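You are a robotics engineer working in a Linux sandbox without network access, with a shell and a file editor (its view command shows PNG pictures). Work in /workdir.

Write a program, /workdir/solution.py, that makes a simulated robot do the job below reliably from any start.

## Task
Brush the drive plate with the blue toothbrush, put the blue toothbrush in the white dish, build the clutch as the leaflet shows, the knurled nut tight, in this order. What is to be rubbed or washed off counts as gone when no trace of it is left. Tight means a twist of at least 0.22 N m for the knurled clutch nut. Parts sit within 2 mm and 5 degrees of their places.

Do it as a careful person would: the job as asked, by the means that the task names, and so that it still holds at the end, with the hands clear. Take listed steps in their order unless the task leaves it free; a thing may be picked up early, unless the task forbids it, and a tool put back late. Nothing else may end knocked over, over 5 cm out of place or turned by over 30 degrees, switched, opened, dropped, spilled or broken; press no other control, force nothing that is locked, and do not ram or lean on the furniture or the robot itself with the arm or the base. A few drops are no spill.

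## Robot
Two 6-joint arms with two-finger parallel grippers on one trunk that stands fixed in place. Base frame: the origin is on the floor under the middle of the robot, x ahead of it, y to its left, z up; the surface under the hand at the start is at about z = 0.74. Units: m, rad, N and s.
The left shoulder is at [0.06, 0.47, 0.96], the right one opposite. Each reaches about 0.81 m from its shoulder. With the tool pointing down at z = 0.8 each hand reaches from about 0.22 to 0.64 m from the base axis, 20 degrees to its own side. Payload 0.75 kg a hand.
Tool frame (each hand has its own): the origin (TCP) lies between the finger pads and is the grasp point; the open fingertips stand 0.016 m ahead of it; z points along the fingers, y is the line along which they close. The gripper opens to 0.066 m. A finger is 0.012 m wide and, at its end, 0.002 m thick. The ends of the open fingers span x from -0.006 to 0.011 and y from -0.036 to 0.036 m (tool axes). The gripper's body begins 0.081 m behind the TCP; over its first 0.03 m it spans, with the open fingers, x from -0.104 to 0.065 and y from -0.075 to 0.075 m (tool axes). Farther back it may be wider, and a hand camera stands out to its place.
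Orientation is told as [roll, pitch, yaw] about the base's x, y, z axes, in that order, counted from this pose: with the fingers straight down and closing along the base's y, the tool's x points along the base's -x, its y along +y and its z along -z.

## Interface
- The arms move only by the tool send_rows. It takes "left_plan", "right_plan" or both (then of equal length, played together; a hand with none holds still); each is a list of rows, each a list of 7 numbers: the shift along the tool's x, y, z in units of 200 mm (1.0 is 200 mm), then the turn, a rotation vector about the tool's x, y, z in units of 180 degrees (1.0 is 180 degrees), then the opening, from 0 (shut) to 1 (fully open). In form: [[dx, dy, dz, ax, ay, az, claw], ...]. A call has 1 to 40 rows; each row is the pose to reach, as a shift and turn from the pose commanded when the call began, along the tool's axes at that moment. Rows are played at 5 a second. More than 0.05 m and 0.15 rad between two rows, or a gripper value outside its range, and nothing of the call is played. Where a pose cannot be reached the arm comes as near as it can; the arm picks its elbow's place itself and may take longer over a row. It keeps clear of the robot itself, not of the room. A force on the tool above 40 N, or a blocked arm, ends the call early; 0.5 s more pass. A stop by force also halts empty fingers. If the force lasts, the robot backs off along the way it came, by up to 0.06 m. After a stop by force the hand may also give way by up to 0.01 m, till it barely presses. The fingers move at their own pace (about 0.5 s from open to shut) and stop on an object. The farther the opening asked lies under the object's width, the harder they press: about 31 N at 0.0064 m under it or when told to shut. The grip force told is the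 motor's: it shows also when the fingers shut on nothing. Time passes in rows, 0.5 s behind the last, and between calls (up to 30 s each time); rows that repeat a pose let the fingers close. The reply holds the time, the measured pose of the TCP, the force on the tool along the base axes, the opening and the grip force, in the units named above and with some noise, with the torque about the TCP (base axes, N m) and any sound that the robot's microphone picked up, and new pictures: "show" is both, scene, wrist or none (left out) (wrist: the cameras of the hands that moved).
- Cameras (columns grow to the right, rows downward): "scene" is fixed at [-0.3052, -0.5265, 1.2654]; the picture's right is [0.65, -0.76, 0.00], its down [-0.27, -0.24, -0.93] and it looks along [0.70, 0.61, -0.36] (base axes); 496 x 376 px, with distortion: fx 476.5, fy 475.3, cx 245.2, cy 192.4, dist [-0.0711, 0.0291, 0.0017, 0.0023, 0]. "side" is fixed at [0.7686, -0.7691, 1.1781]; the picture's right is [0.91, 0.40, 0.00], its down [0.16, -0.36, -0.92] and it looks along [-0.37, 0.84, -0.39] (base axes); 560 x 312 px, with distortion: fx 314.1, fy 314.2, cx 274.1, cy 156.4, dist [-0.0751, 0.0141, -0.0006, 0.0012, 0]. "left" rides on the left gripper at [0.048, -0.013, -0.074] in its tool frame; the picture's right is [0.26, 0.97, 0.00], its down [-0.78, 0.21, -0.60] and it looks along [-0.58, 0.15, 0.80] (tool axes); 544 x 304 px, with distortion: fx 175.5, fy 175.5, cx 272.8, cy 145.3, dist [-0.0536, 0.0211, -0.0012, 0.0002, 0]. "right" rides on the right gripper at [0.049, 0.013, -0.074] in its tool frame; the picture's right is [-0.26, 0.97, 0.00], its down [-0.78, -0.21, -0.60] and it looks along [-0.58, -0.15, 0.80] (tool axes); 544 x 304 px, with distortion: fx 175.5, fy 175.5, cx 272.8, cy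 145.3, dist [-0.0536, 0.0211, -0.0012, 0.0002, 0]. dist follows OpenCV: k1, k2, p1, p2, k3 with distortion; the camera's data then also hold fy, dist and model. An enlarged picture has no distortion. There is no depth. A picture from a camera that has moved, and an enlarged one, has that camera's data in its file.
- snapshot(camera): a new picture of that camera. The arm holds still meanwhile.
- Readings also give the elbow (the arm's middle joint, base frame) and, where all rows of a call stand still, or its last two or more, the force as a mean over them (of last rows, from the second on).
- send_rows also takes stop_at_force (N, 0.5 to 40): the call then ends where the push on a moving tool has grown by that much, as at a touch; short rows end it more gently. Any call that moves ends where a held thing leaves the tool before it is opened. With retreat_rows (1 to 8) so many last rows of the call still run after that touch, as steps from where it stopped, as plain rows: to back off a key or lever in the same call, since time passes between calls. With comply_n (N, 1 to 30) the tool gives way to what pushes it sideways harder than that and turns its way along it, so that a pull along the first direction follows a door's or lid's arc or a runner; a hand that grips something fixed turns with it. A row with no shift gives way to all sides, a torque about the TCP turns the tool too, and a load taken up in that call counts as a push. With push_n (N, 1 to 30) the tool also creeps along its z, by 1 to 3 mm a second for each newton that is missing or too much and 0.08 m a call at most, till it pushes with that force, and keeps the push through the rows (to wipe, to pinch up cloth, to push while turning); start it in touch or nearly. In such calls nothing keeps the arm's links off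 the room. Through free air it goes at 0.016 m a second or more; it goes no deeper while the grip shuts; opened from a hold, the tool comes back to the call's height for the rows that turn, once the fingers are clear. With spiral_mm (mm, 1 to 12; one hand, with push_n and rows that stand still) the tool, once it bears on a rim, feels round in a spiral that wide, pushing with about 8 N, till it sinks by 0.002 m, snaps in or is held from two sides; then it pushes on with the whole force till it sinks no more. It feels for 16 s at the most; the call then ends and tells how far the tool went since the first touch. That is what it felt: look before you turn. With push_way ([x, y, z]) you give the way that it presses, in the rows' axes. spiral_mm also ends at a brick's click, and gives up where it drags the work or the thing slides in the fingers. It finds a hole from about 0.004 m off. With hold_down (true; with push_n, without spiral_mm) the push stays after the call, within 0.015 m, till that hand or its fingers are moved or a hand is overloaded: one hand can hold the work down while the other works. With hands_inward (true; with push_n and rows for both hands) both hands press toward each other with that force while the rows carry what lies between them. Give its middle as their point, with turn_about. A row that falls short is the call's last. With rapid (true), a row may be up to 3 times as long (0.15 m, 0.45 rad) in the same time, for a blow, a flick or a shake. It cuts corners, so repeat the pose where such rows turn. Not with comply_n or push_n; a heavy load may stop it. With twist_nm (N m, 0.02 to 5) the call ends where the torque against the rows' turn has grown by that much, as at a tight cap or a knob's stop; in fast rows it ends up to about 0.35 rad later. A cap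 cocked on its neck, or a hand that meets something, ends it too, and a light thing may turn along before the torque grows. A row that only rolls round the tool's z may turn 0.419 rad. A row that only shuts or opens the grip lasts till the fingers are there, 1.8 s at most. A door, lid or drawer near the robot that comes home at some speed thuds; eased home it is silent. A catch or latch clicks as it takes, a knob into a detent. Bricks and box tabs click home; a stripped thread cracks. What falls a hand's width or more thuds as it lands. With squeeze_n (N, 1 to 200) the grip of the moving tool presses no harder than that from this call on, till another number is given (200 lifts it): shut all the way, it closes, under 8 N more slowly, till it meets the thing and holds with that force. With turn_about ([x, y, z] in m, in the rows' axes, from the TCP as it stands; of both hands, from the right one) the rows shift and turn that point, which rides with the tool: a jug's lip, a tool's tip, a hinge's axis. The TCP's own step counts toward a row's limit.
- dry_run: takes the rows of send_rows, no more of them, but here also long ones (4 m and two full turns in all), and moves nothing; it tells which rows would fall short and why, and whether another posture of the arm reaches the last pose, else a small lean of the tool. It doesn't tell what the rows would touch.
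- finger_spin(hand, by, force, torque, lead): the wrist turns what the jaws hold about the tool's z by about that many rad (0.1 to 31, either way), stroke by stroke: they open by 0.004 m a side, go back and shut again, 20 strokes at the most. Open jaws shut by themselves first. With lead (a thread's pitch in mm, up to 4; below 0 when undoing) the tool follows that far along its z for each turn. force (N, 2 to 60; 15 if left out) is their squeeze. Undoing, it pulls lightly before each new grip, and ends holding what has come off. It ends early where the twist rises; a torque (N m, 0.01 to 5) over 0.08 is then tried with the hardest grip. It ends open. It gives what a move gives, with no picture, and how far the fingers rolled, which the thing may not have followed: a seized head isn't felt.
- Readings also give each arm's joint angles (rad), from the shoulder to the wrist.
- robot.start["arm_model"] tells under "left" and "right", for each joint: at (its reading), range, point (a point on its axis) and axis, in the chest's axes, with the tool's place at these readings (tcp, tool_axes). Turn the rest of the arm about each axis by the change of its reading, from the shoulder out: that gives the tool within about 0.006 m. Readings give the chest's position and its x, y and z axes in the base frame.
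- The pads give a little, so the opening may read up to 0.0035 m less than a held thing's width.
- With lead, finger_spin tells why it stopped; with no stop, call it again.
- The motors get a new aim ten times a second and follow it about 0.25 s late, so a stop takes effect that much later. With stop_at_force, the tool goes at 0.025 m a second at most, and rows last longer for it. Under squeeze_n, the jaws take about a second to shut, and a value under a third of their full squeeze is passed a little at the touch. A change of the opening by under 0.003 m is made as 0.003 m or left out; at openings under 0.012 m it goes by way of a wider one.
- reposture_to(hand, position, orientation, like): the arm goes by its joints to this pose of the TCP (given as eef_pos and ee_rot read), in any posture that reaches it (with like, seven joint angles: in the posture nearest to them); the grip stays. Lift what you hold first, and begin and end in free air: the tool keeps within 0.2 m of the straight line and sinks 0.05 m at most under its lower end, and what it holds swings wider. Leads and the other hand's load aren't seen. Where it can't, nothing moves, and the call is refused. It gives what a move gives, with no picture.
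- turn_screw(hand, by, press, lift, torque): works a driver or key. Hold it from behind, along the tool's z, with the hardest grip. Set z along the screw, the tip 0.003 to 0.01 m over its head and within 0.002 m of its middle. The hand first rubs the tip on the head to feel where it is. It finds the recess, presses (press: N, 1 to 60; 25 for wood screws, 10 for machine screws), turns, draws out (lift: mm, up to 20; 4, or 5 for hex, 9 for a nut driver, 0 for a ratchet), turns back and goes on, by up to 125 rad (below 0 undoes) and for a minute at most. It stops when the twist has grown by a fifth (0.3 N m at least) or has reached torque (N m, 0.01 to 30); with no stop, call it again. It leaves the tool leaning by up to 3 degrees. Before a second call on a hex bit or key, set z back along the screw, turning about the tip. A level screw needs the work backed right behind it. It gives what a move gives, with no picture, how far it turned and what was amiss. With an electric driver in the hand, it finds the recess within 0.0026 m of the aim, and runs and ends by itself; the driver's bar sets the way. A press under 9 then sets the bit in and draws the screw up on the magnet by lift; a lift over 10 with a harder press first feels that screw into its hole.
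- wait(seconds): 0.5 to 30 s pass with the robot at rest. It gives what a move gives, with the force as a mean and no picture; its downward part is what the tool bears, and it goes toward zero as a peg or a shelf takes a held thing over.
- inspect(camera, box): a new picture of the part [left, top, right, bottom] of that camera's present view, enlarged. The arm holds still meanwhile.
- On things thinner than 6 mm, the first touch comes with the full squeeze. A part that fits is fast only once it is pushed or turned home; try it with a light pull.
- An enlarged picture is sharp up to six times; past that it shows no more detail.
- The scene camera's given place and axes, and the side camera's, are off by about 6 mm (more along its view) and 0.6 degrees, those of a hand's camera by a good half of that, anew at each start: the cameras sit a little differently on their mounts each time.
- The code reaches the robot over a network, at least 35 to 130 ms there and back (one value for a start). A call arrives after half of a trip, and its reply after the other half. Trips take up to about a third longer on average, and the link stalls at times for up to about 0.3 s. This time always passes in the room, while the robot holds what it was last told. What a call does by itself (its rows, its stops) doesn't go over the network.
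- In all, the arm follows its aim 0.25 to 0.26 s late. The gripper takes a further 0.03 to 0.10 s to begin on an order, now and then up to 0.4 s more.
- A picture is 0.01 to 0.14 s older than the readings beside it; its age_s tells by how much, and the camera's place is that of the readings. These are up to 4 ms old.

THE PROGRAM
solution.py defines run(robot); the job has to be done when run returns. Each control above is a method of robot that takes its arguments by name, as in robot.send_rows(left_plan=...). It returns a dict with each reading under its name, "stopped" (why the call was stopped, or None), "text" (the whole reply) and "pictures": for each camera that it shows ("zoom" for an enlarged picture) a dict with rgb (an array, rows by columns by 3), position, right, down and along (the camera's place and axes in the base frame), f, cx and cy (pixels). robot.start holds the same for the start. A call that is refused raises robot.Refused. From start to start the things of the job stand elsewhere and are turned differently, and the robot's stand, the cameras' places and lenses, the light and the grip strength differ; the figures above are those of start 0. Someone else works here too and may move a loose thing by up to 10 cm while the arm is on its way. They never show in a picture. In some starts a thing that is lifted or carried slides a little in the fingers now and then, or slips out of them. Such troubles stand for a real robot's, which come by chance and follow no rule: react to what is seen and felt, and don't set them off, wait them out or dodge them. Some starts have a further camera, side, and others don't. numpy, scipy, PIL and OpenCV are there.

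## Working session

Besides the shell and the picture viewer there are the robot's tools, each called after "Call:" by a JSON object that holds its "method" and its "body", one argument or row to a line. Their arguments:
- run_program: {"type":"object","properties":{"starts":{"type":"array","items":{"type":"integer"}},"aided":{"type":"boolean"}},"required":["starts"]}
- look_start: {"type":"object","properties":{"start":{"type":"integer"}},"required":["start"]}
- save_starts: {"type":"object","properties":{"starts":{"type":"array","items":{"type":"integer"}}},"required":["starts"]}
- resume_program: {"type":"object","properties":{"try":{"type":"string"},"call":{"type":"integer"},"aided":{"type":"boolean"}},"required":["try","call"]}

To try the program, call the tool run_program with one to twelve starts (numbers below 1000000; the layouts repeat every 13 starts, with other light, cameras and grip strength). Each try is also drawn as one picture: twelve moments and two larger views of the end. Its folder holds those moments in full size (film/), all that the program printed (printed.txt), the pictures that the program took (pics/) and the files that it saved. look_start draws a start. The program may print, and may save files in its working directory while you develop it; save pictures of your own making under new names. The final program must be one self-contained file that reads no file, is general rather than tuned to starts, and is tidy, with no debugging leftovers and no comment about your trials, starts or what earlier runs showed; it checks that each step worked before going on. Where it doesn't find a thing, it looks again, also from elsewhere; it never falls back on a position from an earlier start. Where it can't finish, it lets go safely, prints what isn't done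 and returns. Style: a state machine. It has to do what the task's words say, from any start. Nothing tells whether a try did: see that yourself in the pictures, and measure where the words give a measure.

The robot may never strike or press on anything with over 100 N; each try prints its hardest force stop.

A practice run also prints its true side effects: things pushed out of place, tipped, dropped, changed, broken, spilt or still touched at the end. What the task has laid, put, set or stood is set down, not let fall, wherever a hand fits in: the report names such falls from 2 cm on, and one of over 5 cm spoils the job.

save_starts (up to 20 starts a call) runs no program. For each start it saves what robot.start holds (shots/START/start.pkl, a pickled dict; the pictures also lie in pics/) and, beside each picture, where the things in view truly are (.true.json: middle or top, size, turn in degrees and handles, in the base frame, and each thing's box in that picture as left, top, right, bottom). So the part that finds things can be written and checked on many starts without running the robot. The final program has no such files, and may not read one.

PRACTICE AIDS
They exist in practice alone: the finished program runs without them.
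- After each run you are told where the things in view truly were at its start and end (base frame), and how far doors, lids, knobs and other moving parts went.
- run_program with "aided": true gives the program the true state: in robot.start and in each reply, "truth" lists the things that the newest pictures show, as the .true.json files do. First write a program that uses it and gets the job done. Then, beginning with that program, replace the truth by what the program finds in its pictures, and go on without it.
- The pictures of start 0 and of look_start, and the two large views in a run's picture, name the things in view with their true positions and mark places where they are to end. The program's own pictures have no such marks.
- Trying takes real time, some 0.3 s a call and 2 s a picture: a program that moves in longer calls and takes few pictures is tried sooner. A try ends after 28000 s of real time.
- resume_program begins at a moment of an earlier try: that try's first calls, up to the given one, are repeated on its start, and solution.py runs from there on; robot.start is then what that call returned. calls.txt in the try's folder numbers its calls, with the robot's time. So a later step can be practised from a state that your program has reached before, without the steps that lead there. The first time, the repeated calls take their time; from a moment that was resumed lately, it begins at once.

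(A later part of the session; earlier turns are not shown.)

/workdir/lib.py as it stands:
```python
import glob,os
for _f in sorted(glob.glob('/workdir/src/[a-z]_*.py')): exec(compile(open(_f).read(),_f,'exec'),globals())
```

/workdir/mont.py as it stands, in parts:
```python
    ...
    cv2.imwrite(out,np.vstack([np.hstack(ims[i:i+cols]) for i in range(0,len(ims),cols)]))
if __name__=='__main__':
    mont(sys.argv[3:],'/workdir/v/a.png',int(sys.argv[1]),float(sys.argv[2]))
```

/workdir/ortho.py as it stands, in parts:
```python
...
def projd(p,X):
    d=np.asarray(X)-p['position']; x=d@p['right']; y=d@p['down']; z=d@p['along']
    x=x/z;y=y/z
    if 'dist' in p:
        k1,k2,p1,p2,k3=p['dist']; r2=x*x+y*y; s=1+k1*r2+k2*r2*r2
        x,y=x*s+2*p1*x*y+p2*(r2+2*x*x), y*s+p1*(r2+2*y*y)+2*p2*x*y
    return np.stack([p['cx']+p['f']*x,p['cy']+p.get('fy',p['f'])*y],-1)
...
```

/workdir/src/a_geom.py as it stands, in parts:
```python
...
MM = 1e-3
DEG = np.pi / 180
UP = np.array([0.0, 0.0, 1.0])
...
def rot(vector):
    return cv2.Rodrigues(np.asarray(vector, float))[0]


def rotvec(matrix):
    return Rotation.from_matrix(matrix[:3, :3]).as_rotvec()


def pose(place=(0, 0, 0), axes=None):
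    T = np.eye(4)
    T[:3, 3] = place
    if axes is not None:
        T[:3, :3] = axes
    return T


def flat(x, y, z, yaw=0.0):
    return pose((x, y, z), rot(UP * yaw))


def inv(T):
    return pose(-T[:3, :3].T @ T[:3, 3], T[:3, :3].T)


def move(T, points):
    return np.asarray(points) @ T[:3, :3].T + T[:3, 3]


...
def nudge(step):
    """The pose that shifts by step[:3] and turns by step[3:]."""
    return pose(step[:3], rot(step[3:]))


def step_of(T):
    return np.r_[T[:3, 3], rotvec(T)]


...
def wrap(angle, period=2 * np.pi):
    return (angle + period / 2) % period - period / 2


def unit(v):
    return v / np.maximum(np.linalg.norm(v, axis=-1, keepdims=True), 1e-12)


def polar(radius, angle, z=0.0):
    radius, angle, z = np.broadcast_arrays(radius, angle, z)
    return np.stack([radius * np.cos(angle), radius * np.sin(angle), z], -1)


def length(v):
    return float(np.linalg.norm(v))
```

View /workdir/v/a.png

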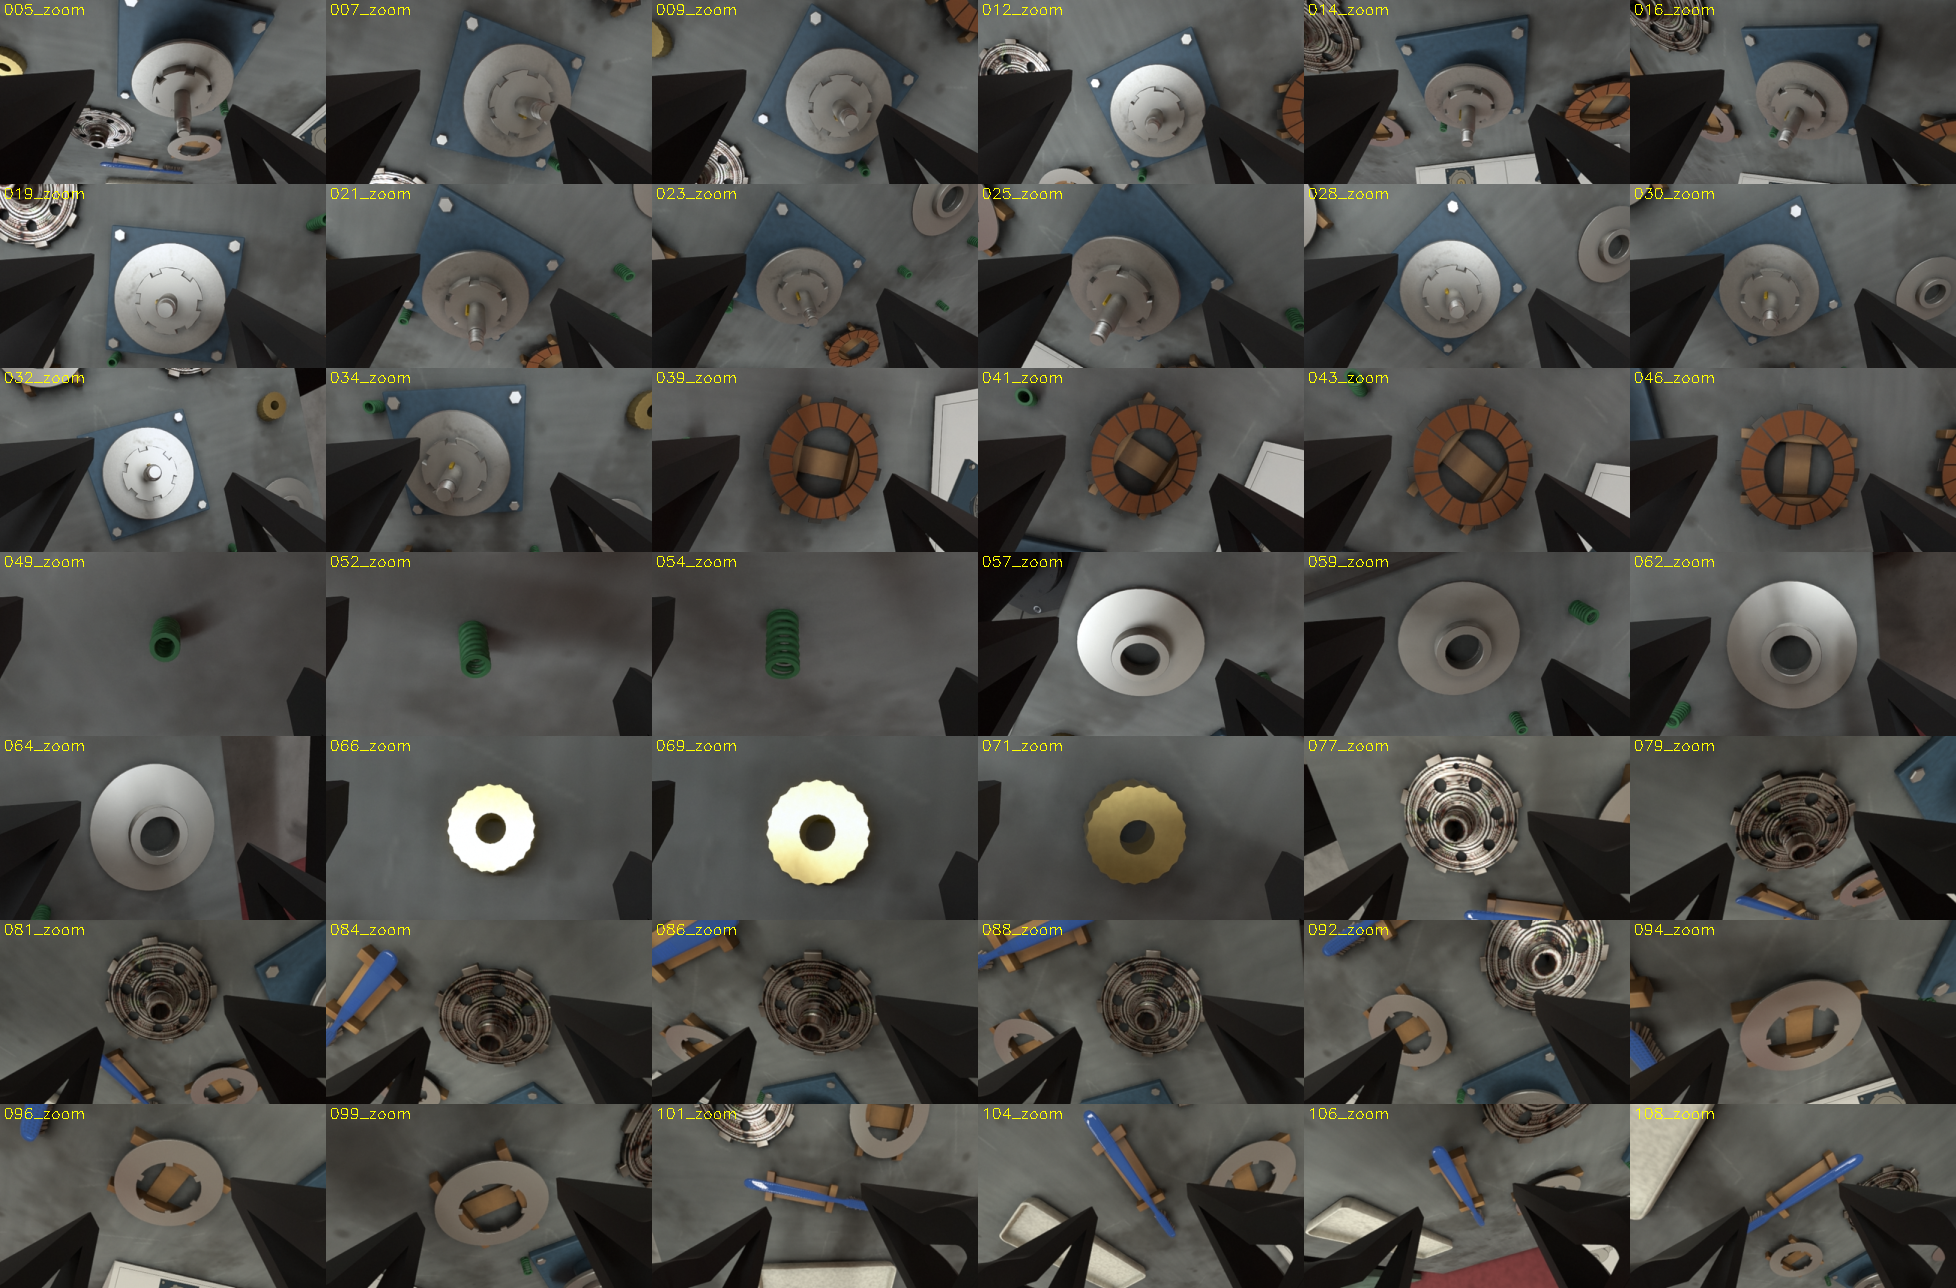

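```bash
cd /workdir; cat > src/c_shape.py <<'EOF'

# ----------------------------------------------------------------------------- shapes

class Shape:
    """The edges and the solid bulk of a part. It is built in mm and used in m."""

    def __init__(self, period=0.0):
        self.period = period            # turn after which it looks the same; 0 if round
        self.rows = np.zeros((0, 10))   # point, tangent, side it is seen from, weight
        self.walls = []                 # radius, bottom, top: outlines that follow the eye
        self.solids = []                # bore, radius, bottom, top

    def add(self, points, tangents, side=(0, 0, 0), weight=1.0):
        points = np.asarray(points, float) * MM
        columns = [np.broadcast_to(c, points.shape) for c in (points, tangents, side)]
        self.rows = np.r_[self.rows, np.c_[np.hstack(columns), np.full(len(points), weight)]]

    def ring(self, radius, z, count, side=0, centre=(0, 0, 0), gaps=None, weight=1.0):
        """A circle. side: +1 if seen only from outside, -1 if only from across its middle.
        gaps: (number, first angle, width) of the stretches left out."""
        angle = (np.arange(count) + 0.5) * 2 * np.pi / count
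        if gaps:
            angle = angle[np.abs(wrap(angle - gaps[1], 2 * np.pi / gaps[0])) * radius > gaps[2] / 2]
        self.add(polar(radius, angle, z) + centre, polar(1, angle + np.pi / 2),
                 side * polar(1, angle), weight)

    def line(self, start, end, count, side=(0, 0, 0), turns=(0.0,), weight=1.0):
        start, end = np.array(start, float), np.array(end, float)
        points = start + np.outer((np.arange(count) + 0.5) / count, end - start)
        for turn in turns:
            R = rot(UP * turn)
            self.add(points @ R.T, R @ unit(end - start), R @ np.array(side, float), weight)

    def body(self, bore, radius, bottom, top, wall=0):
        self.solids.append(np.array([bore, radius, bottom, top]) * MM)
        if wall:
            self.walls.append((radius * MM, bottom * MM, top * MM, wall))

    def edges(self, eye):
        """Points, tangents and weights of the edges, and which of them show to an eye."""
        rows = [self.rows]
        for radius, bottom, top, count in self.walls:
            across = np.arccos(min(1.0, radius / max(length(eye[:2]), 1e-6)))
            steep = across < 0.3
            for sign in (-1, 1):
                z = bottom + (top - bottom) * (np.arange(count) + 0.5) / count
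                wall = np.zeros((count, 10))
                wall[:, :3] = polar(radius, np.arctan2(eye[1], eye[0]) + sign * across, z)
                wall[:, 5], wall[:, 9] = 1.0, 0.0 if steep else 1.0
                rows.append(wall)
        rows = np.vstack(rows)
        points = rows[:, :3]
        shown = (np.sum((eye - points) * rows[:, 6:9], 1) >= 0) & ~self.hides(points, eye)
        return points, rows[:, 3:6], rows[:, 9] * shown

    def hides(self, points, eye, grown=-0.25 * MM):
        """Whether the bulk stands between each point and the eye."""
        ray = eye - points
        ray[:, 2] = np.where(np.abs(ray[:, 2]) < 1e-9, 1e-9, ray[:, 2])
        nearest = -np.sum(points[:, :2] * ray[:, :2], 1) / (np.sum(ray[:, :2] ** 2, 1) + 1e-12)
        hidden = np.zeros(len(points), bool)

        def radius_at(t):
            return np.linalg.norm(points[:, :2] + t[:, None] * ray[:, :2], axis=1)

        for bore, radius, bottom, top in self.solids:
            a = (bottom - grown - points[:, 2]) / ray[:, 2]
            b = (top + grown - points[:, 2]) / ray[:, 2]
            enter, leave = np.maximum(np.minimum(a, b), 0), np.minimum(np.maximum(a, b), 1)
            hidden |= ((enter < leave) & (radius_at(np.clip(nearest, enter, leave)) < radius + grown)
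                       & (np.maximum(radius_at(enter), radius_at(leave)) > bore - grown))
        return hidden


def spokes(count, first=0.0):
    return first + np.arange(count) * 2 * np.pi / count

EOF
cat > src/e_view.py <<'EOF'

# ----------------------------------------------------------------------------- pictures

class View:
    """An enlarged (pinhole) picture. Poses of things are given in its camera's frame."""

    def __init__(self, picture):
        self.rgb = picture["rgb"]
        self.f, self.centre = picture["f"], np.array([picture["cx"], picture["cy"]])
        axes = np.column_stack([picture["right"], picture["down"], picture["along"]])
        self.told = pose(picture["position"], Rotation.from_matrix(axes).as_matrix())
        self.size = np.array(self.rgb.shape[1::-1])
        self.smooth = cv2.GaussianBlur(np.sqrt(self.rgb.astype(np.float32) + 4) * 8, (0, 0), 0.7)
        self.free = np.ones(self.rgb.shape[:2], np.uint8)
        self._slopes = {}

    def pixels(self, points):
        return self.centre + self.f * points[..., :2] / np.maximum(points[..., 2:], 1e-4)

    def rays(self, pixels):
        pixels = np.asarray(pixels, float)
        return np.concatenate([(pixels - self.centre) / self.f, np.ones_like(pixels[..., :1])], -1)

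    def open_at(self, pixels, border=3):
        inside = np.all((pixels > border) & (pixels < self.size - 1 - border), -1)
        index = np.clip(np.round(pixels), 0, self.size - 1).astype(int)
        return inside & (self.free[index[..., 1], index[..., 0]] > 0)

    def sample(self, pixels, image=None):
        pixels = pixels.astype(np.float32)
        return cv2.remap(self.smooth if image is None else image, pixels[..., 0], pixels[..., 1],
                         cv2.INTER_LINEAR, borderMode=cv2.BORDER_REPLICATE)

    def outline(self, shape, T, others=()):
        """The visible edge points of a shape: camera-frame points, pixels, normals, weights."""
        points, tangents, weight = shape.edges(inv(T)[:3, 3])
        points, tangents = move(T, points), tangents @ T[:3, :3].T
        pixels = self.pixels(points)
        along = self.pixels(points + 1e-4 * tangents) - pixels
        seen = np.linalg.norm(along, axis=1) * points[:, 2] / (self.f * 1e-4)
        weight = weight * self.open_at(pixels) * np.minimum(1, 1.5 * seen) * (points[:, 2] > 0.02)
        for other, place in others:
            back = inv(place)
            weight = weight * ~other.hides(move(back, points), back[:3, 3], 0.4 * MM)
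        return points, pixels, unit(along)[:, ::-1] * [1, -1], weight

    def edges_across(self, pixels, normals, reach):
        """Offsets along the normals at which the picture has an edge, and their strengths."""
        offsets = np.arange(-reach - 1.5, reach + 1.6, 0.5)
        tangents = normals[:, ::-1] * [1, -1]
        line = pixels[:, None] + offsets[:, None] * normals[:, None]
        profile = sum(self.sample(line + side * tangents[:, None]) for side in (-2, -1, 0, 1, 2)) / 5
        slope = np.linalg.norm(profile[:, 3:] - profile[:, :-3], axis=2) / 1.5
        before, here, after = slope[:, :-2], slope[:, 1:-1], slope[:, 2:]
        peak = (here > before) & (here >= after)
        fine = 0.25 * (before - after) / np.minimum(before - 2 * here + after, -1e-6)
        return (offsets[2:-3] + 0.25 + np.clip(fine, -0.3, 0.3),
                peak * here ** 2 / (here ** 2 + EDGE_SLOPE ** 2))

    def slopes(self, blur):
        """For each of eight directions, how strongly an edge runs across it near each pixel."""
        if blur not in self._slopes:
            image = cv2.GaussianBlur(self.smooth, (0, 0), 0.7)
            gx, gy = (cv2.Sobel(image, cv2.CV_32F, *d) / 8 for d in ((1, 0), (0, 1)))
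            total = np.sum(gx * gx + gy * gy, 2)
            maps = []
            for angle in np.arange(8) * np.pi / 8:
                across = np.sum((gx * np.cos(angle) + gy * np.sin(angle)) ** 2, 2)
                strength = (2 * across - total).clip(0) / (total + EDGE_SLOPE ** 2)
                strength = np.where(self.free > 0, strength, 0.15).astype(np.float32)
                maps.append(cv2.GaussianBlur(strength, (0, 0), blur)
                            - 0.6 * cv2.GaussianBlur(strength, (0, 0), 4 * blur + 4))
            self._slopes[blur] = np.array(maps)
        return self._slopes[blur]

    def match(self, shape, T, reach, others=(), blur=1.0):
        """The best score of the shape's outline within reach pixels, and the pose there."""
        _, pixels, normals, weight = self.outline(shape, T, others)
        use = weight > 0
        if use.sum() < 6:
            return -1.0, T
        reach = int(reach)
        maps = np.pad(self.slopes(blur), ((0, 0), (reach, reach), (reach, reach)))
        bins = np.round(np.arctan2(normals[:, 1], normals[:, 0]) * 8 / np.pi).astype(int) % 8
        score = np.zeros((2 * reach + 1, 2 * reach + 1), np.float32)
        for (u, v), k, w in zip(np.round(pixels[use]).astype(int), bins[use], weight[use]):
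            score += w * maps[k, v:v + 2 * reach + 1, u:u + 2 * reach + 1]
        v, u = np.unravel_index(np.argmax(score), score.shape)
        middle = np.average(pixels[use], 0, weight[use])
        old, new = unit(self.rays(middle)), unit(self.rays(middle + [u - reach, v - reach]))
        return float(score[v, u] / weight.sum()), pose(axes=rot(np.cross(old, new))) @ T


EDGE_SLOPE = 3.0


class Fit:
    """A fitted pose, with the share of the outline found and the information it carries."""

    def __init__(self, T, share, count, information):
        self.T, self.share, self.count, self.information = T, share, count, information


def refine(shape, T, sights, spread, reach=6.0, anchor=None):
    """Fit the pose T of a shape to its edges in one or more pictures.

    sights: (view, pose of T's frame in that camera, [(hiding shape, pose in T's frame)]).
    spread: how far the pose may lie from the anchor, along and about the shape's own axes.
    """
    anchor = T if anchor is None else anchor
    prior = np.diag(1 / np.square(spread)) if np.ndim(spread) == 1 else np.linalg.inv(spread)
    widths = [w for w in (reach / 2, reach / 3) if w > 1.6] + [1.6, 1.0, 0.7]
    share = count = 0.0
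    information = np.zeros((6, 6))
    for width in widths:
        found = []
        for view, frame, others in sights:
            placed = frame @ T
            points, pixels, normals, weight = view.outline(
                shape, placed, [(s, frame @ P) for s, P in others])
            use = weight > 0
            if not use.any():
                continue
            points, normals = points[use], normals[use]
            push = np.c_[normals, -np.sum(normals * points[:, :2], 1) / points[:, 2]]
            push = (push * view.f / points[:, 2:]) @ placed[:3, :3]
            jacobian = np.c_[push, np.cross(move(inv(placed), points), push)]
            found.append((jacobian, weight[use],
                          *view.edges_across(pixels[use], normals, np.ceil(2.5 * width))))
        if not found:
            return Fit(T, 0.0, 0.0, information)
        jacobian, weight, offsets, strength = (np.concatenate(part) for part in zip(*found))
        step, away = np.zeros(6), step_of(inv(anchor) @ T)
        for _ in range(6):
            miss = offsets - (jacobian @ step)[:, None]
            belief = strength * np.exp(-0.5 * (miss / width) ** 2)
            total = belief.sum(1)
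            trust = weight * total / (total + 0.15) / (2 * width) ** 2
            target = np.sum(belief * offsets, 1) / (total + 1e-9)
            information = jacobian.T @ (jacobian * trust[:, None])
            step = np.linalg.solve(information + prior, jacobian.T @ (trust * target) - prior @ away)
        T = T @ nudge(step)
        near = np.max(strength * (np.abs(miss) < 1.0), 1) > 0.3
        count = float(weight @ near)
        share = count / weight.sum()
    return Fit(T, share, count, information)

EOF
cat > devshapes.py <<'EOF'
from lib import *
PAR=dict(
jig=dict(half=70,bz=8,bb=0.0,bolt=58,boltr=6.0,boltz=12,fr=51,fz0=43,fz1=48,hr=29.3,hz=57,nr=25.8,nw=8,sr=7.75,sz=91,tr=5.6,tz=104,ttr=5,kw=3.4,kr=10.2,kz=69),
friction=dict(ro=50,ri=31,t=4,tr=54.5,tw=12,tz=3),
steel=dict(ro=50,ri=31,t=2,tr=27,tw=6,ph=0.),
cover=dict(ro=47,t=2.5,br=21,bi=15,h=13),
nut=dict(ro=17.7,ri=6,h=14),
spring=dict(ro=6,ri=4,h=22,wr=6),
plate=dict(ro=57,z0=3,z1=7,tr=61.5,ti=55.5,tw=13,tz=7.5,hp=37,hr=6.5,hph=0.,ip=48,ir=2.6,iph=0.,br=13.5,bi=8.4,h=34),
)
def jig(half,bz,bb,bolt,boltr,boltz,fr,fz0,fz1,hr,hz,nr,nw,sr,sz,tr,tz,ttr,kw,kr,kz):
    s=Shape(2*np.pi); q=spokes(4)
    s.line((half,-66,bz),(half,66,bz),24,(-1,0,0),q); s.line((half,-66,bb),(half,66,bb),24,(1,0,0),q)
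    for a in q: s.ring(boltr,boltz,12,-1,polar(bolt*2**.5,a+np.pi/4))
    s.ring(fr,fz1,120,-1); s.ring(fr,fz0,120,1); s.body(0,fr,fz0,fz1); s.body(0,23.5,8,fz0)
    g=(6,-np.pi/2,nw+1)
    s.ring(hr,hz,90,-1,gaps=g); s.ring(hr,fz1,90,1,gaps=g); s.body(0,hr-0.5,fz1,hz)
    n=spokes(6,-np.pi/2)
    s.line((nr,-nw/2+1,hz),(nr,nw/2-1,hz),3,(-1,0,0),n)
    for sg in(1,-1): s.line((nr+.5,sg*nw/2,hz-1),(hr-.7,sg*nw/2,hz-1),2,(0,sg,0),n); s.line((hr-.3,sg*nw/2,fz1+1),(hr-.3,sg*nw/2,hz-2),3,(1,0,0),n)
    s.body(0,sr,hz,sz,10); s.body(0,tr,sz,tz,4); s.ring(ttr,tz,20); s.ring(sr,hz,20,1)
    for sg in(1,-1): s.line((sg*kw/2,-kr,hz+1),(sg*kw/2,-kr,kz-1),4)
    return s
def friction(ro,ri,t,tr,tw,tz):
    s=Shape(np.pi/4); s.ring(ro,t,128); s.ring(ri,t,96); s.body(ri,ro,0,t)
    s.line((tr,-tw/2+1,tz),(tr,tw/2-1,tz),4,(-1,0,0),spokes(8))
    for sg in(1,-1): s.line((ro+1,sg*tw/2,tz),(tr-.5,sg*tw/2,tz),2,(0,-sg,0),spokes(8))
    return s
def steel(ro,ri,t,tr,tw,ph):
    s=Shape(np.pi/3); s.ring(ro,t,128); s.ring(ro,0,128,1); g=(6,ph/30,tw+2); s.ring(ri,t,96,gaps=g);s.ring(ri,0,96,-1,gaps=g); s.body(ri,ro,0,t)
    n=spokes(6,ph/30)
    s.line((tr,-tw/2+.5,t),(tr,tw/2-.5,t),3,turns=n)
    for sg in(1,-1): s.line((tr+.5,sg*tw/2,t),(ri-.7,sg*tw/2,t),2,(0,-sg,0),n)
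    return s
def cover(ro,t,br,bi,h):
    s=Shape(); s.ring(ro,t,128,-1); s.ring(ro,0,128,1); s.ring(br,h,64); s.ring(bi,h,48); s.ring(br,t,64,1); s.body(bi,ro,0,t); s.body(bi,br,t,h,3)
    return s
def nut(ro,ri,h):
    s=Shape(); s.ring(ro,h,80); s.ring(ro,0,80,1); s.ring(ri,h,40); s.body(ri,ro,0,h,6); return s
def spring(ro,ri,h,wr):
    s=Shape(); s.ring(ro,h,40,-1); s.ring(ro,0,40,1); s.ring(ri,h,30); s.body(ri,wr,0,h,12); return s
def plate(ro,z0,z1,tr,ti,tw,tz,hp,hr,hph,ip,ir,iph,br,bi,h):
    s=Shape(2*np.pi); g=(8,0,tw+2)
    s.ring(ro,z1,128,-1,gaps=g); s.ring(ro,z0,128,1,gaps=g)
    n=spokes(8)
    s.line((tr,-tw/2+1,tz),(tr,tw/2-1,tz),4,(-1,0,0),n); s.line((tr,-tw/2+1,0),(tr,tw/2-1,0),4,(1,0,0),n); s.line((ti,-tw/2+1,tz),(ti,tw/2-1,tz),4,turns=n)
    for sg in(1,-1): s.line((ti+1,sg*tw/2,tz),(tr-.5,sg*tw/2,tz),3,(0,-sg,0),n)
    for a in spokes(7,hph/37): s.ring(hr,z1,20,1,polar(hp,a)); s.ring(hr,z0,20,-1,polar(hp,a),weight=.5)
    s.ring(ir,z1,12,1,polar(ip,iph/48))
    s.ring(br,h,40,-1); s.ring(bi,h,30); s.body(bi,br,z1,h,4); s.body(bi,17,z1,14)
    return s
MK=dict(jig=jig,friction=friction,steel=steel,cover=cover,nut=nut,spring=spring,plate=plate)
def draw(view,items,scale=2):
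    im=cv2.resize(view.rgb[:,:,::-1],None,fx=scale,fy=scale,interpolation=cv2.INTER_CUBIC)
    for it in items:
        sh,T=it[:2]; col=it[2] if len(it)>2 else (0,255,255)
        _,px,_,w=view.outline(sh,T)
        for u in px[w>0]: cv2.circle(im,tuple(np.round(((u+.5)*scale-.5)*16).astype(int)),14,col,-1,cv2.LINE_AA,4)
    return im
def grid(ims,cols,out='/workdir/v/a.png'):
    h=max(i.shape[0] for i in ims); w=max(i.shape[1] for i in ims)
    ims=[np.pad(i,((0,h-i.shape[0]),(0,w-i.shape[1]),(0,0))) for i in ims]
    while len(ims)%cols: ims.append(ims[0]*0)
    cv2.imwrite(out,np.vstack([np.hstack(ims[i:i+cols]) for i in range(0,len(ims),cols)]))
def darkmask(v):
    g=cv2.GaussianBlur(v.rgb.max(2),(0,0),1); m=(g<42).astype(np.uint8)
    m=cv2.morphologyEx(m,cv2.MORPH_OPEN,np.ones((7,7),np.uint8))
    n,l,st,_=cv2.connectedComponentsWithStats(m)
    m=np.isin(l,[i for i in range(1,n) if st[i,4]>2500]).astype(np.uint8)
    v.free=1-cv2.dilate(m,np.ones((9,9),np.uint8))
EOF
cat > t1.py <<'EOF'
from devshapes import *
import pickle
L=pickle.load(open('runs/006_start2/log.pkl','rb'))
G=dict(jig=flat(.45,.167,.74),friction=flat(.539,.347,.754,-101*DEG),steel=flat(.545,-.008,.754,-91*DEG),cover=flat(.283,.278,.74),nut=flat(.275,.129,.74),spring=flat(.382,.44,.74),plate=flat(.371,.003,.74,-89*DEG))
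ims=[];out=[]
for e in L:
    n=e['tag']
    if n not in G: continue
    v=View(e['pic']); darkmask(v); sh=MK[n](**PAR[n]); T0=inv(v.told)@G[n]
    best=(-9,)
    for yaw in ([0] if not sh.period else np.arange(-8,9,2) if n in('jig','plate') else np.arange(-30,30,3)):
      for sc in (.94,.97,1,1.03,1.06):
        T=T0@flat(0,0,0,yaw*DEG); T[:3,3]*=sc
        s,T=v.match(sh,T,70,blur=2.)
        if s>best[0]: best=(s,T,yaw)
    f=refine(sh,best[1],[(v,np.eye(4),[])],[.01,.01,.01,.07,.07,.1],8)
    f=refine(sh,f.T,[(v,np.eye(4),[])],[.01,.01,.01,.07,.07,.1],5)
    W=v.told@f.T
    print(n,'%.2f %d %.2f'%(best[0],best[2],f.share),np.round((W[:3,3]-G[n][:3,3])*1e3,1),np.round(rotvec(W@inv(G[n]))/DEG,1))
    out.append((n,e,f.T)); ims.append(draw(v,[(sh,f.T)],1.5)[:,150:666])
pickle.dump(out,open('fit1.pkl','wb'))
grid([ims[i] for i in (0,1,6,9,14,17,19,22,23,27,28,29,31,35,36,37)],4)
EOF
time python3 t1.py
```

```text
jig 0.27 -4 0.77 [18.2 11.6 -3.4] [ 2.1 -0.9 -0.9]
jig 0.27 0 0.83 [27.9  2.   6. ] [ 0.8 -3.4 -0. ]
jig 0.27 0 0.83 [27.3  4.9  3.2] [ 0.9 -2.9  0.7]
jig 0.33 0 0.86 [27.3  9.1 -1.2] [ 1.2 -3.3  0.7]
jig 0.26 0 0.61 [24.1 -3.4  3.7] [-0.1 -1.4 -0.9]
jig 0.27 -2 0.66 [21.5  3.2  0.8] [ 0.2 -3.  -1.2]
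jig 0.32 2 0.86 [24.6  8.2 -1.9] [ 2.3 -2.3  0.5]
jig 0.23 0 0.68 [27.1  1.3  4.2] [ 1.2 -4.   0.1]
jig 0.24 2 0.66 [30.5  2.8  5. ] [ 1.4 -3.5  0.4]
jig 0.21 0 0.62 [23.7 -1.5  3. ] [ 0.1 -2.2 -0.7]
jig 0.30 4 0.85 [27.   7.2  0.7] [ 2.4 -2.6  0.7]
jig 0.25 2 0.79 [28.4  5.7  2.9] [ 2.3 -2.9  0.7]
jig 0.31 2 0.90 [24.1 11.  -4.4] [ 2.5 -1.6  0.8]
jig 0.24 2 0.81 [26.6  5.2  3.1] [ 2.1 -2.7  0.3]
friction 0.34 0 0.93 [ 6.  -3.3  4.8] [ 0.8 -2.4 -0.6]
friction 0.36 0 0.95 [5.9 0.  4.3] [ 1.2 -2.1 -0.2]
friction 0.31 0 0.93 [ 7.7 -0.1  5.3] [ 2.1 -2.1 -0. ]
friction 0.35 0 0.89 [5.2 4.2 1.7] [ 2.1 -2.   0.4]
spring 0.39 0 0.96 [ 2.3  2.8 -4.4] [ 2.5 -0.6  0.3]
spring 0.36 0 0.94 [ 5.8 -4.3 -1.2] [ 0.1 -0.3 -1.3]
spring 0.38 0 0.97 [ 7.7 -6.   0.9] [-0.8 -1.3 -2.9]
cover 0.43 0 0.69 [-0.3  0.3  0.3] [ 0.9 -0.9 -0.1]
cover 0.33 0 0.75 [ 5.  -5.2  2.8] [-0.2 -1.9 -0.8]
cover 0.37 0 0.82 [2.9 0.5 1.4] [ 0.9 -3.3 -0.3]
cover 0.39 0 0.80 [ 4.   4.4 -1.4] [ 2.2 -2.7 -0.7]
nut 0.59 0 0.84 [ 2.1  4.1 -3.4] [-0.2  0.8 -0.1]
nut 0.55 0 0.72 [ 0.8  3.5 -2.2] [ 0.9 -1.5 -0. ]
nut 0.37 0 0.55 [ 4.2 -1.4  1.2] [ 1.5 -2.6 -0.5]
plate 0.29 -6 0.60 [ -8.1   6.  -10.9] [ 3.2  0.6 -6.9]
plate 0.24 -2 0.65 [  7.9  -8.7 -22. ] [ 2.8  4.1 -0.6]
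plate 0.25 -8 0.59 [ -0.9   2.7 -13.8] [ 4.9  1.6 -6.1]
plate 0.25 8 0.61 [  8.3   6.5 -11.8] [1.9 1.8 6.5]
plate 0.24 8 0.57 [ 5.2  6.6 -4.2] [ 1.5  1.4 12.5]
plate 0.23 8 0.66 [  5.9  17.2 -25.1] [ 1.  -0.5  9.8]
steel 0.43 -3 0.88 [ 3.4 10.  -3.9] [ 2.4  0.7 -1.4]
steel 0.34 -3 0.74 [ 5.3 -1.  -0.5] [ 3.   1.3 -2.9]
steel 0.43 -3 0.71 [4.6 4.3 0.3] [ 2.7  1.6 -2.5]
steel 0.38 -3 0.76 [7.2 7.9 4.7] [ 2.1  0.9 -2.8]
real	0m19.595s
user	0m19.247s
sys	0m0.363s
```

View /workdir/v/a.png

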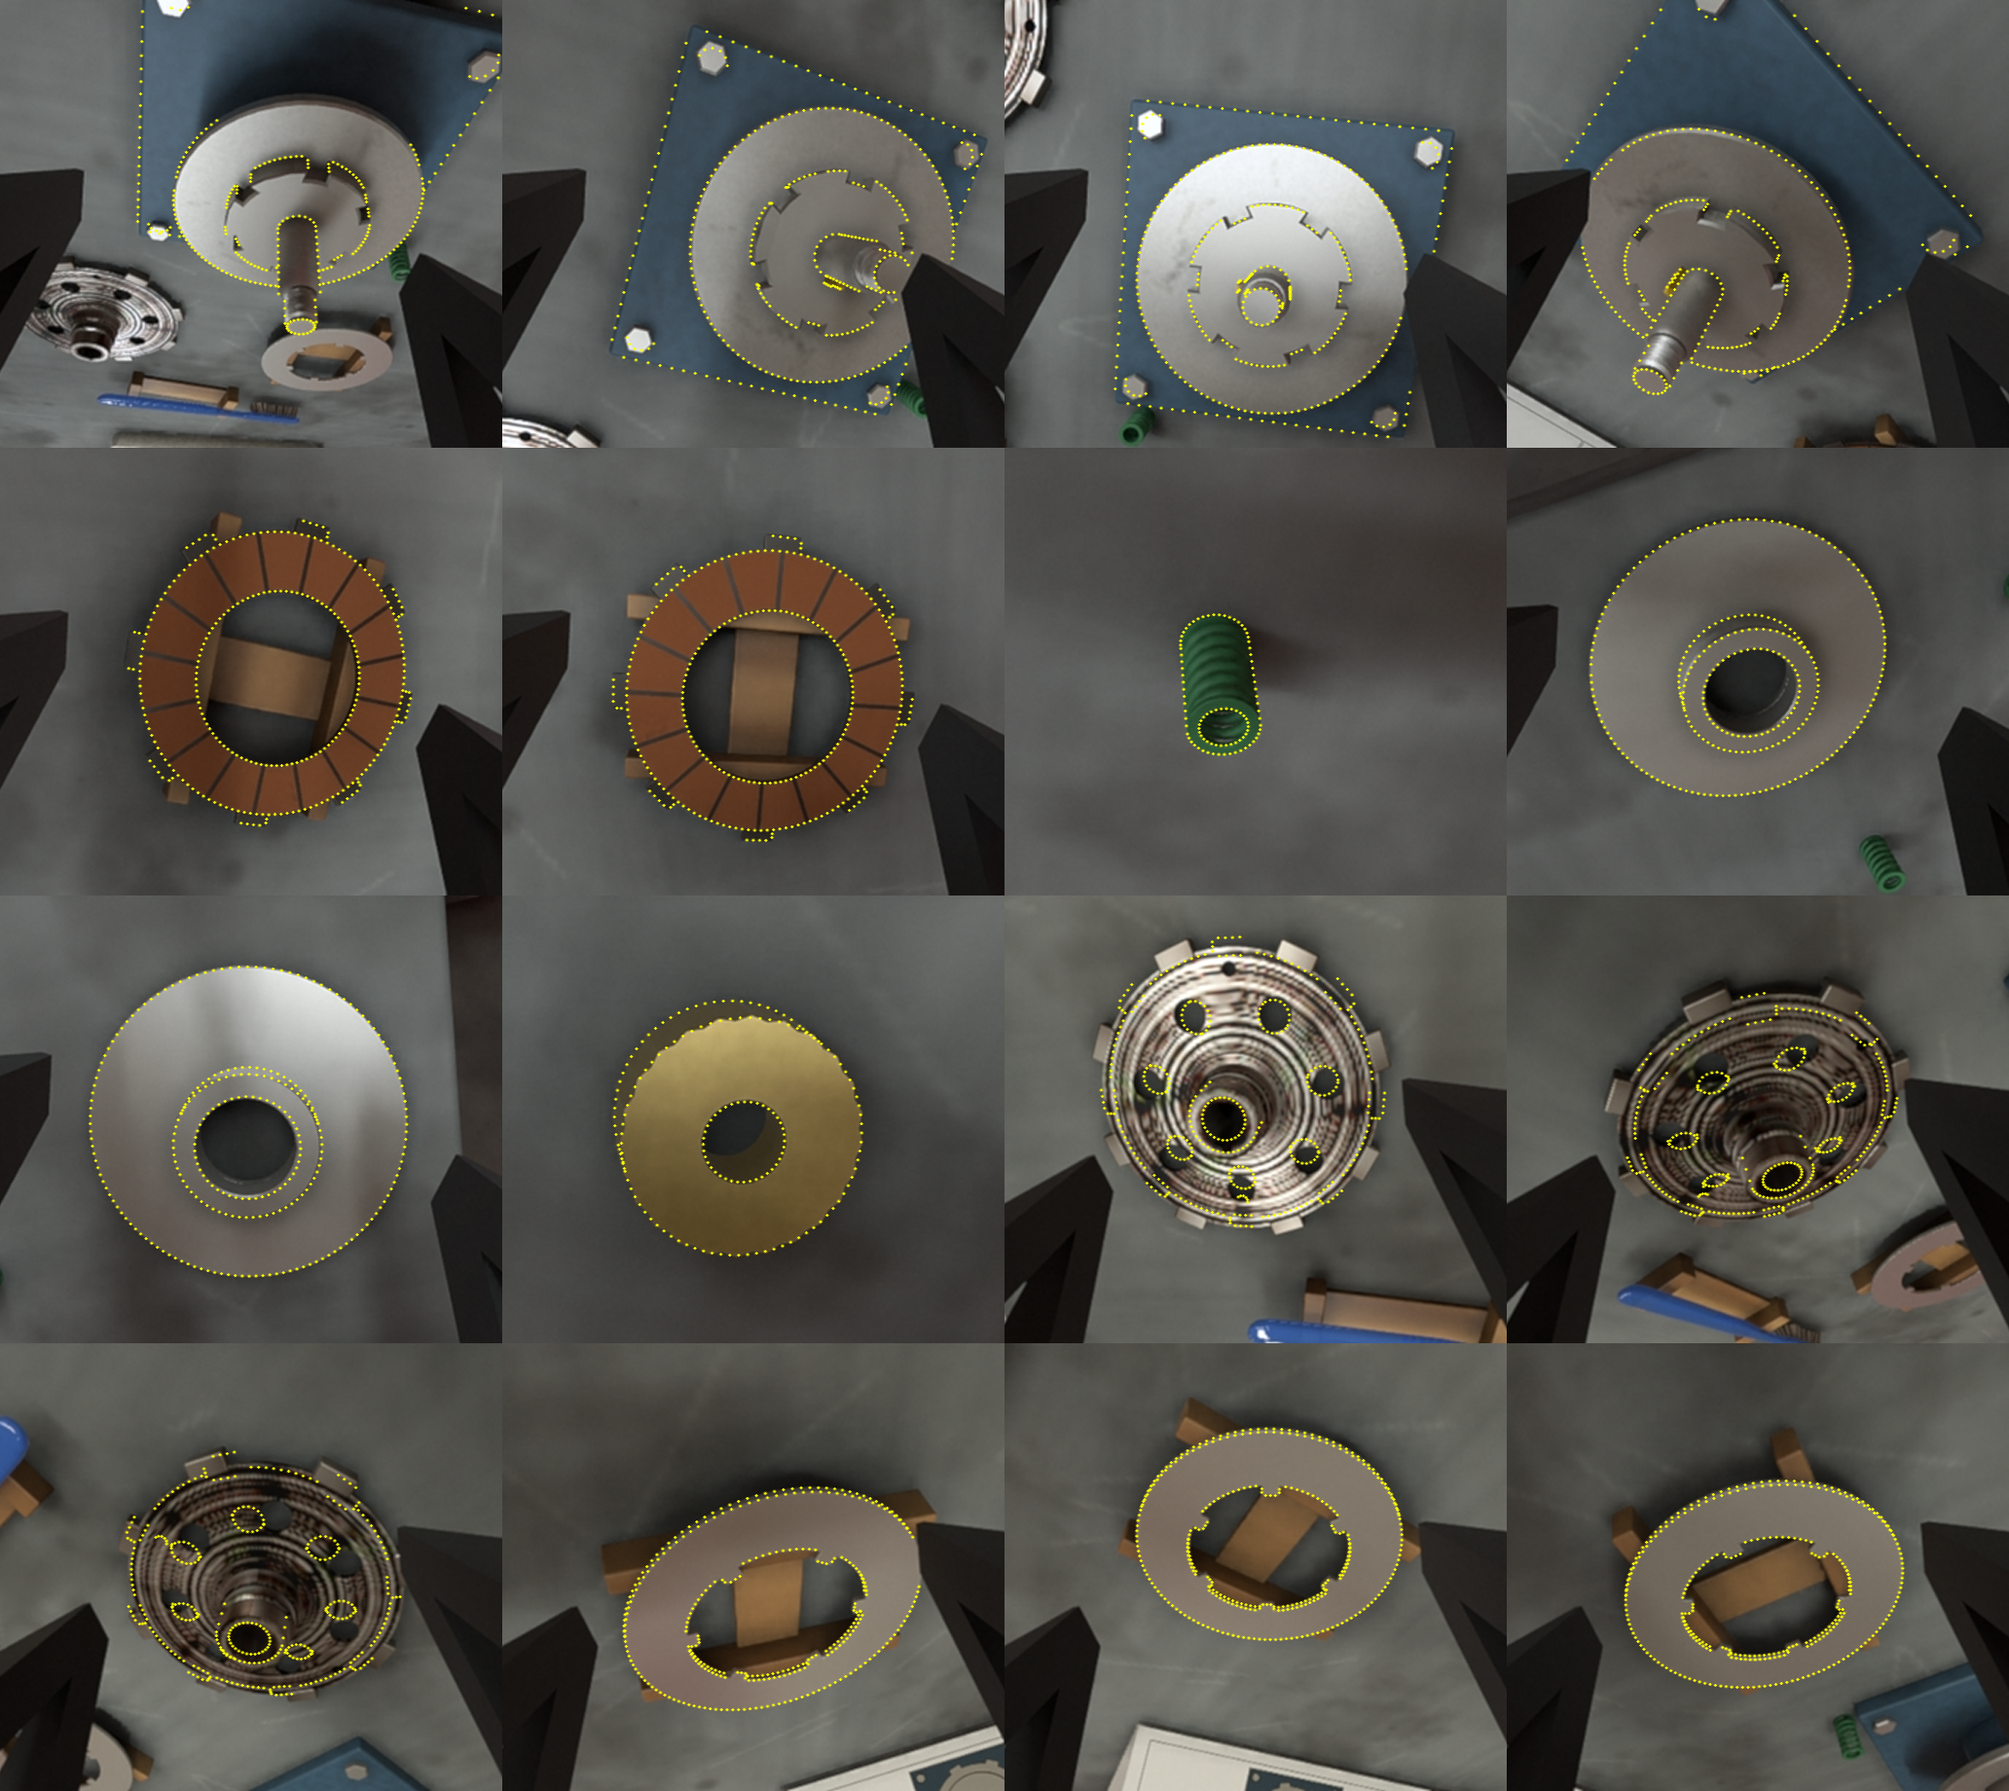

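```bash
cd /workdir; sed -i 's/s=Shape(2\*np.pi); g=(8,0,tw+2)/s=Shape(2*np.pi); g=(8,np.pi\/8,tw+2)/; s/    n=spokes(8)$/    n=spokes(8,np.pi\/8)/; s/polar(ip,iph\/48)/polar(ip,np.pi+iph\/48)/' devshapes.py
sed -i 's/plate=dict(.*$/plate=dict(ro=57.5,z0=3,z1=7,tr=62.5,ti=56.5,tw=14,tz=7.5,hp=37.5,hr=6.7,hph=0.,ip=50,ir=2.8,iph=0.,br=14,bi=8.4,h=34),/' devshapes.py
cat > bundle.py <<'EOF'
from devshapes import *
def bundle(name,par,views,Ts,fixed,widths=(3,2.5,2,2,1.5,1.5,1,1,1,.7,.7,.7),mk=None):
    mk=mk or MK[name]; par=dict(par); keys=[k for k in par if k not in fixed]; K=len(keys); Ts=list(Ts); p0=np.array([par[k] for k in keys],float)
    for width in widths:
        sh=mk(**par); alts=[mk(**{**par,k:par[k]+1e-3}) for k in keys]
        N=K+6*len(views); H=np.zeros((N,N)); g=np.zeros(N); shares=[]
        for i,(v,T) in enumerate(zip(views,Ts)):
            pts,px,nr,w=v.outline(sh,T); use=w>0
            Jp=np.stack([np.sum((v.pixels(move(T,a.edges(inv(T)[:3,3])[0]))-px)*nr,1)/1e-3 if len(a.rows)==len(sh.rows) else 0*w for a in alts],1)[use]
            pts,px,nr,w=pts[use],px[use],nr[use],w[use]
            push=np.c_[nr,-np.sum(nr*pts[:,:2],1)/pts[:,2]]; push=(push*v.f/pts[:,2:])@T[:3,:3]
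            J=np.zeros((len(w),N)); J[:,:K]=Jp; J[:,K+6*i:K+6*i+6]=np.c_[push,np.cross(move(inv(T),pts),push)]
            off,st=v.edges_across(px,nr,np.ceil(2.5*width)); b=st*np.exp(-.5*(off/width)**2); tot=b.sum(1); tr=w*tot/(tot+.15)/width**2; tg=(b*off).sum(1)/(tot+1e-9)
            H+=J.T@(J*tr[:,None]); g+=J.T@(tr*tg); shares.append(np.mean(np.max(st*(abs(off)<1),1)>.3))
        H[np.arange(N),np.arange(N)]+=np.r_[np.full(K,1.),np.tile([1e4,1e4,1e4,1e3,1e3,1e3],len(views))]
        d=np.linalg.solve(H,g)
        for k,x in zip(keys,d): par[k]+=x
        Ts=[T@nudge(d[K+6*i:K+6*i+6]) for i,T in enumerate(Ts)]
    sd=np.sqrt(np.diag(np.linalg.inv(H)))[:K]
    print(name,' '.join('%s=%.2f(%.2f)'%(k,par[k],s) for k,s in zip(keys,sd)),'share %.2f'%np.mean(shares))
    return par,Ts
if __name__=='__main__':
    import pickle
    F=pickle.load(open('fit1.pkl','rb')); res={}; ims=[]
    for name,fixed in dict(jig=['half','bz'],friction=['ro','t'],steel=['ro','t','ph'],cover=['ro','h'],nut=['h'],spring=['ro'],plate=['h','hp']).items():
        vs=[View(e['pic']) for n,e,T in F if n==name]; [darkmask(v) for v in vs]; Ts=[T for n,e,T in F if n==name]
        if name=='plate':
            Ts=[]
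            for v in vs:
                sh=plate(**PAR['plate']); T0=inv(v.told)@flat(.371,.003,.74,-89*DEG)@pose(axes=rot(np.array([0,0,0])*DEG))
                T0=inv(v.told)@pose((.376,.008,.741),rot(np.array([2.5,1,-2.5])*DEG)@rot(UP*-89*DEG))
                s,T=max((v.match(sh,pose(T0[:3,3]*sc,T0[:3,:3])@flat(0,0,0,y*DEG),50,blur=1.) for sc in(.97,.985,1,1.015,1.03) for y in(-4,-2,0,2,4)),key=lambda t:t[0])
                Ts.append(refine(sh,T,[(v,np.eye(4),[])],[.003]*3+[.02]*3,4).T)
        par,Ts=bundle(name,PAR[name],vs,Ts,fixed); res[name]=(par,Ts)
        sel={'jig':(0,4,9),'plate':(0,1,3,5),'steel':(1,),'cover':(0,)}.get(name,())
        ims+=[draw(vs[i],[(MK[name](**par),Ts[i])],2)[:,220:870] for i in sel]
    pickle.dump(res,open('fit2.pkl','wb')); grid(ims,3)
EOF
python3 bundle.py
```

```text
jig bb=-1.27(0.30) bolt=59.60(0.05) boltr=5.46(0.05) boltz=13.12(0.18) fr=52.11(0.04) fz0=43.00(0.19) fz1=44.18(0.12) hr=29.77(0.03) hz=53.63(0.14) nr=25.56(0.05) nw=8.08(0.14) sr=8.00(0.03) sz=91.00(1.00) tr=5.90(0.05) tz=101.77(0.14) ttr=5.00(0.03) kw=3.05(0.21) kr=10.13(0.07) kz=69.00(1.00) share 0.86
friction ri=31.08(0.02) tr=55.08(0.07) tw=12.10(0.12) tz=2.98(0.19) share 0.95
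steel ri=30.33(0.03) tr=26.56(0.06) tw=6.17(0.14) share 0.88
cover t=3.06(0.12) br=20.75(0.03) bi=14.27(0.03) share 0.89
nut ro=18.74(0.41) ri=6.57(0.14) share 0.79
spring ri=4.00(0.03) h=23.15(0.28) wr=6.04(0.04) share 0.98
plate ro=55.39(0.06) z0=6.02(0.11) z1=4.52(0.11) tr=60.82(0.07) ti=53.21(0.06) tw=13.73(0.11) tz=6.89(0.11) hr=6.17(0.03) hph=1.35(0.04) ip=49.99(0.15) ir=3.22(0.11) iph=0.15(0.14) br=12.12(0.05) bi=9.58(0.04) share 0.81
```

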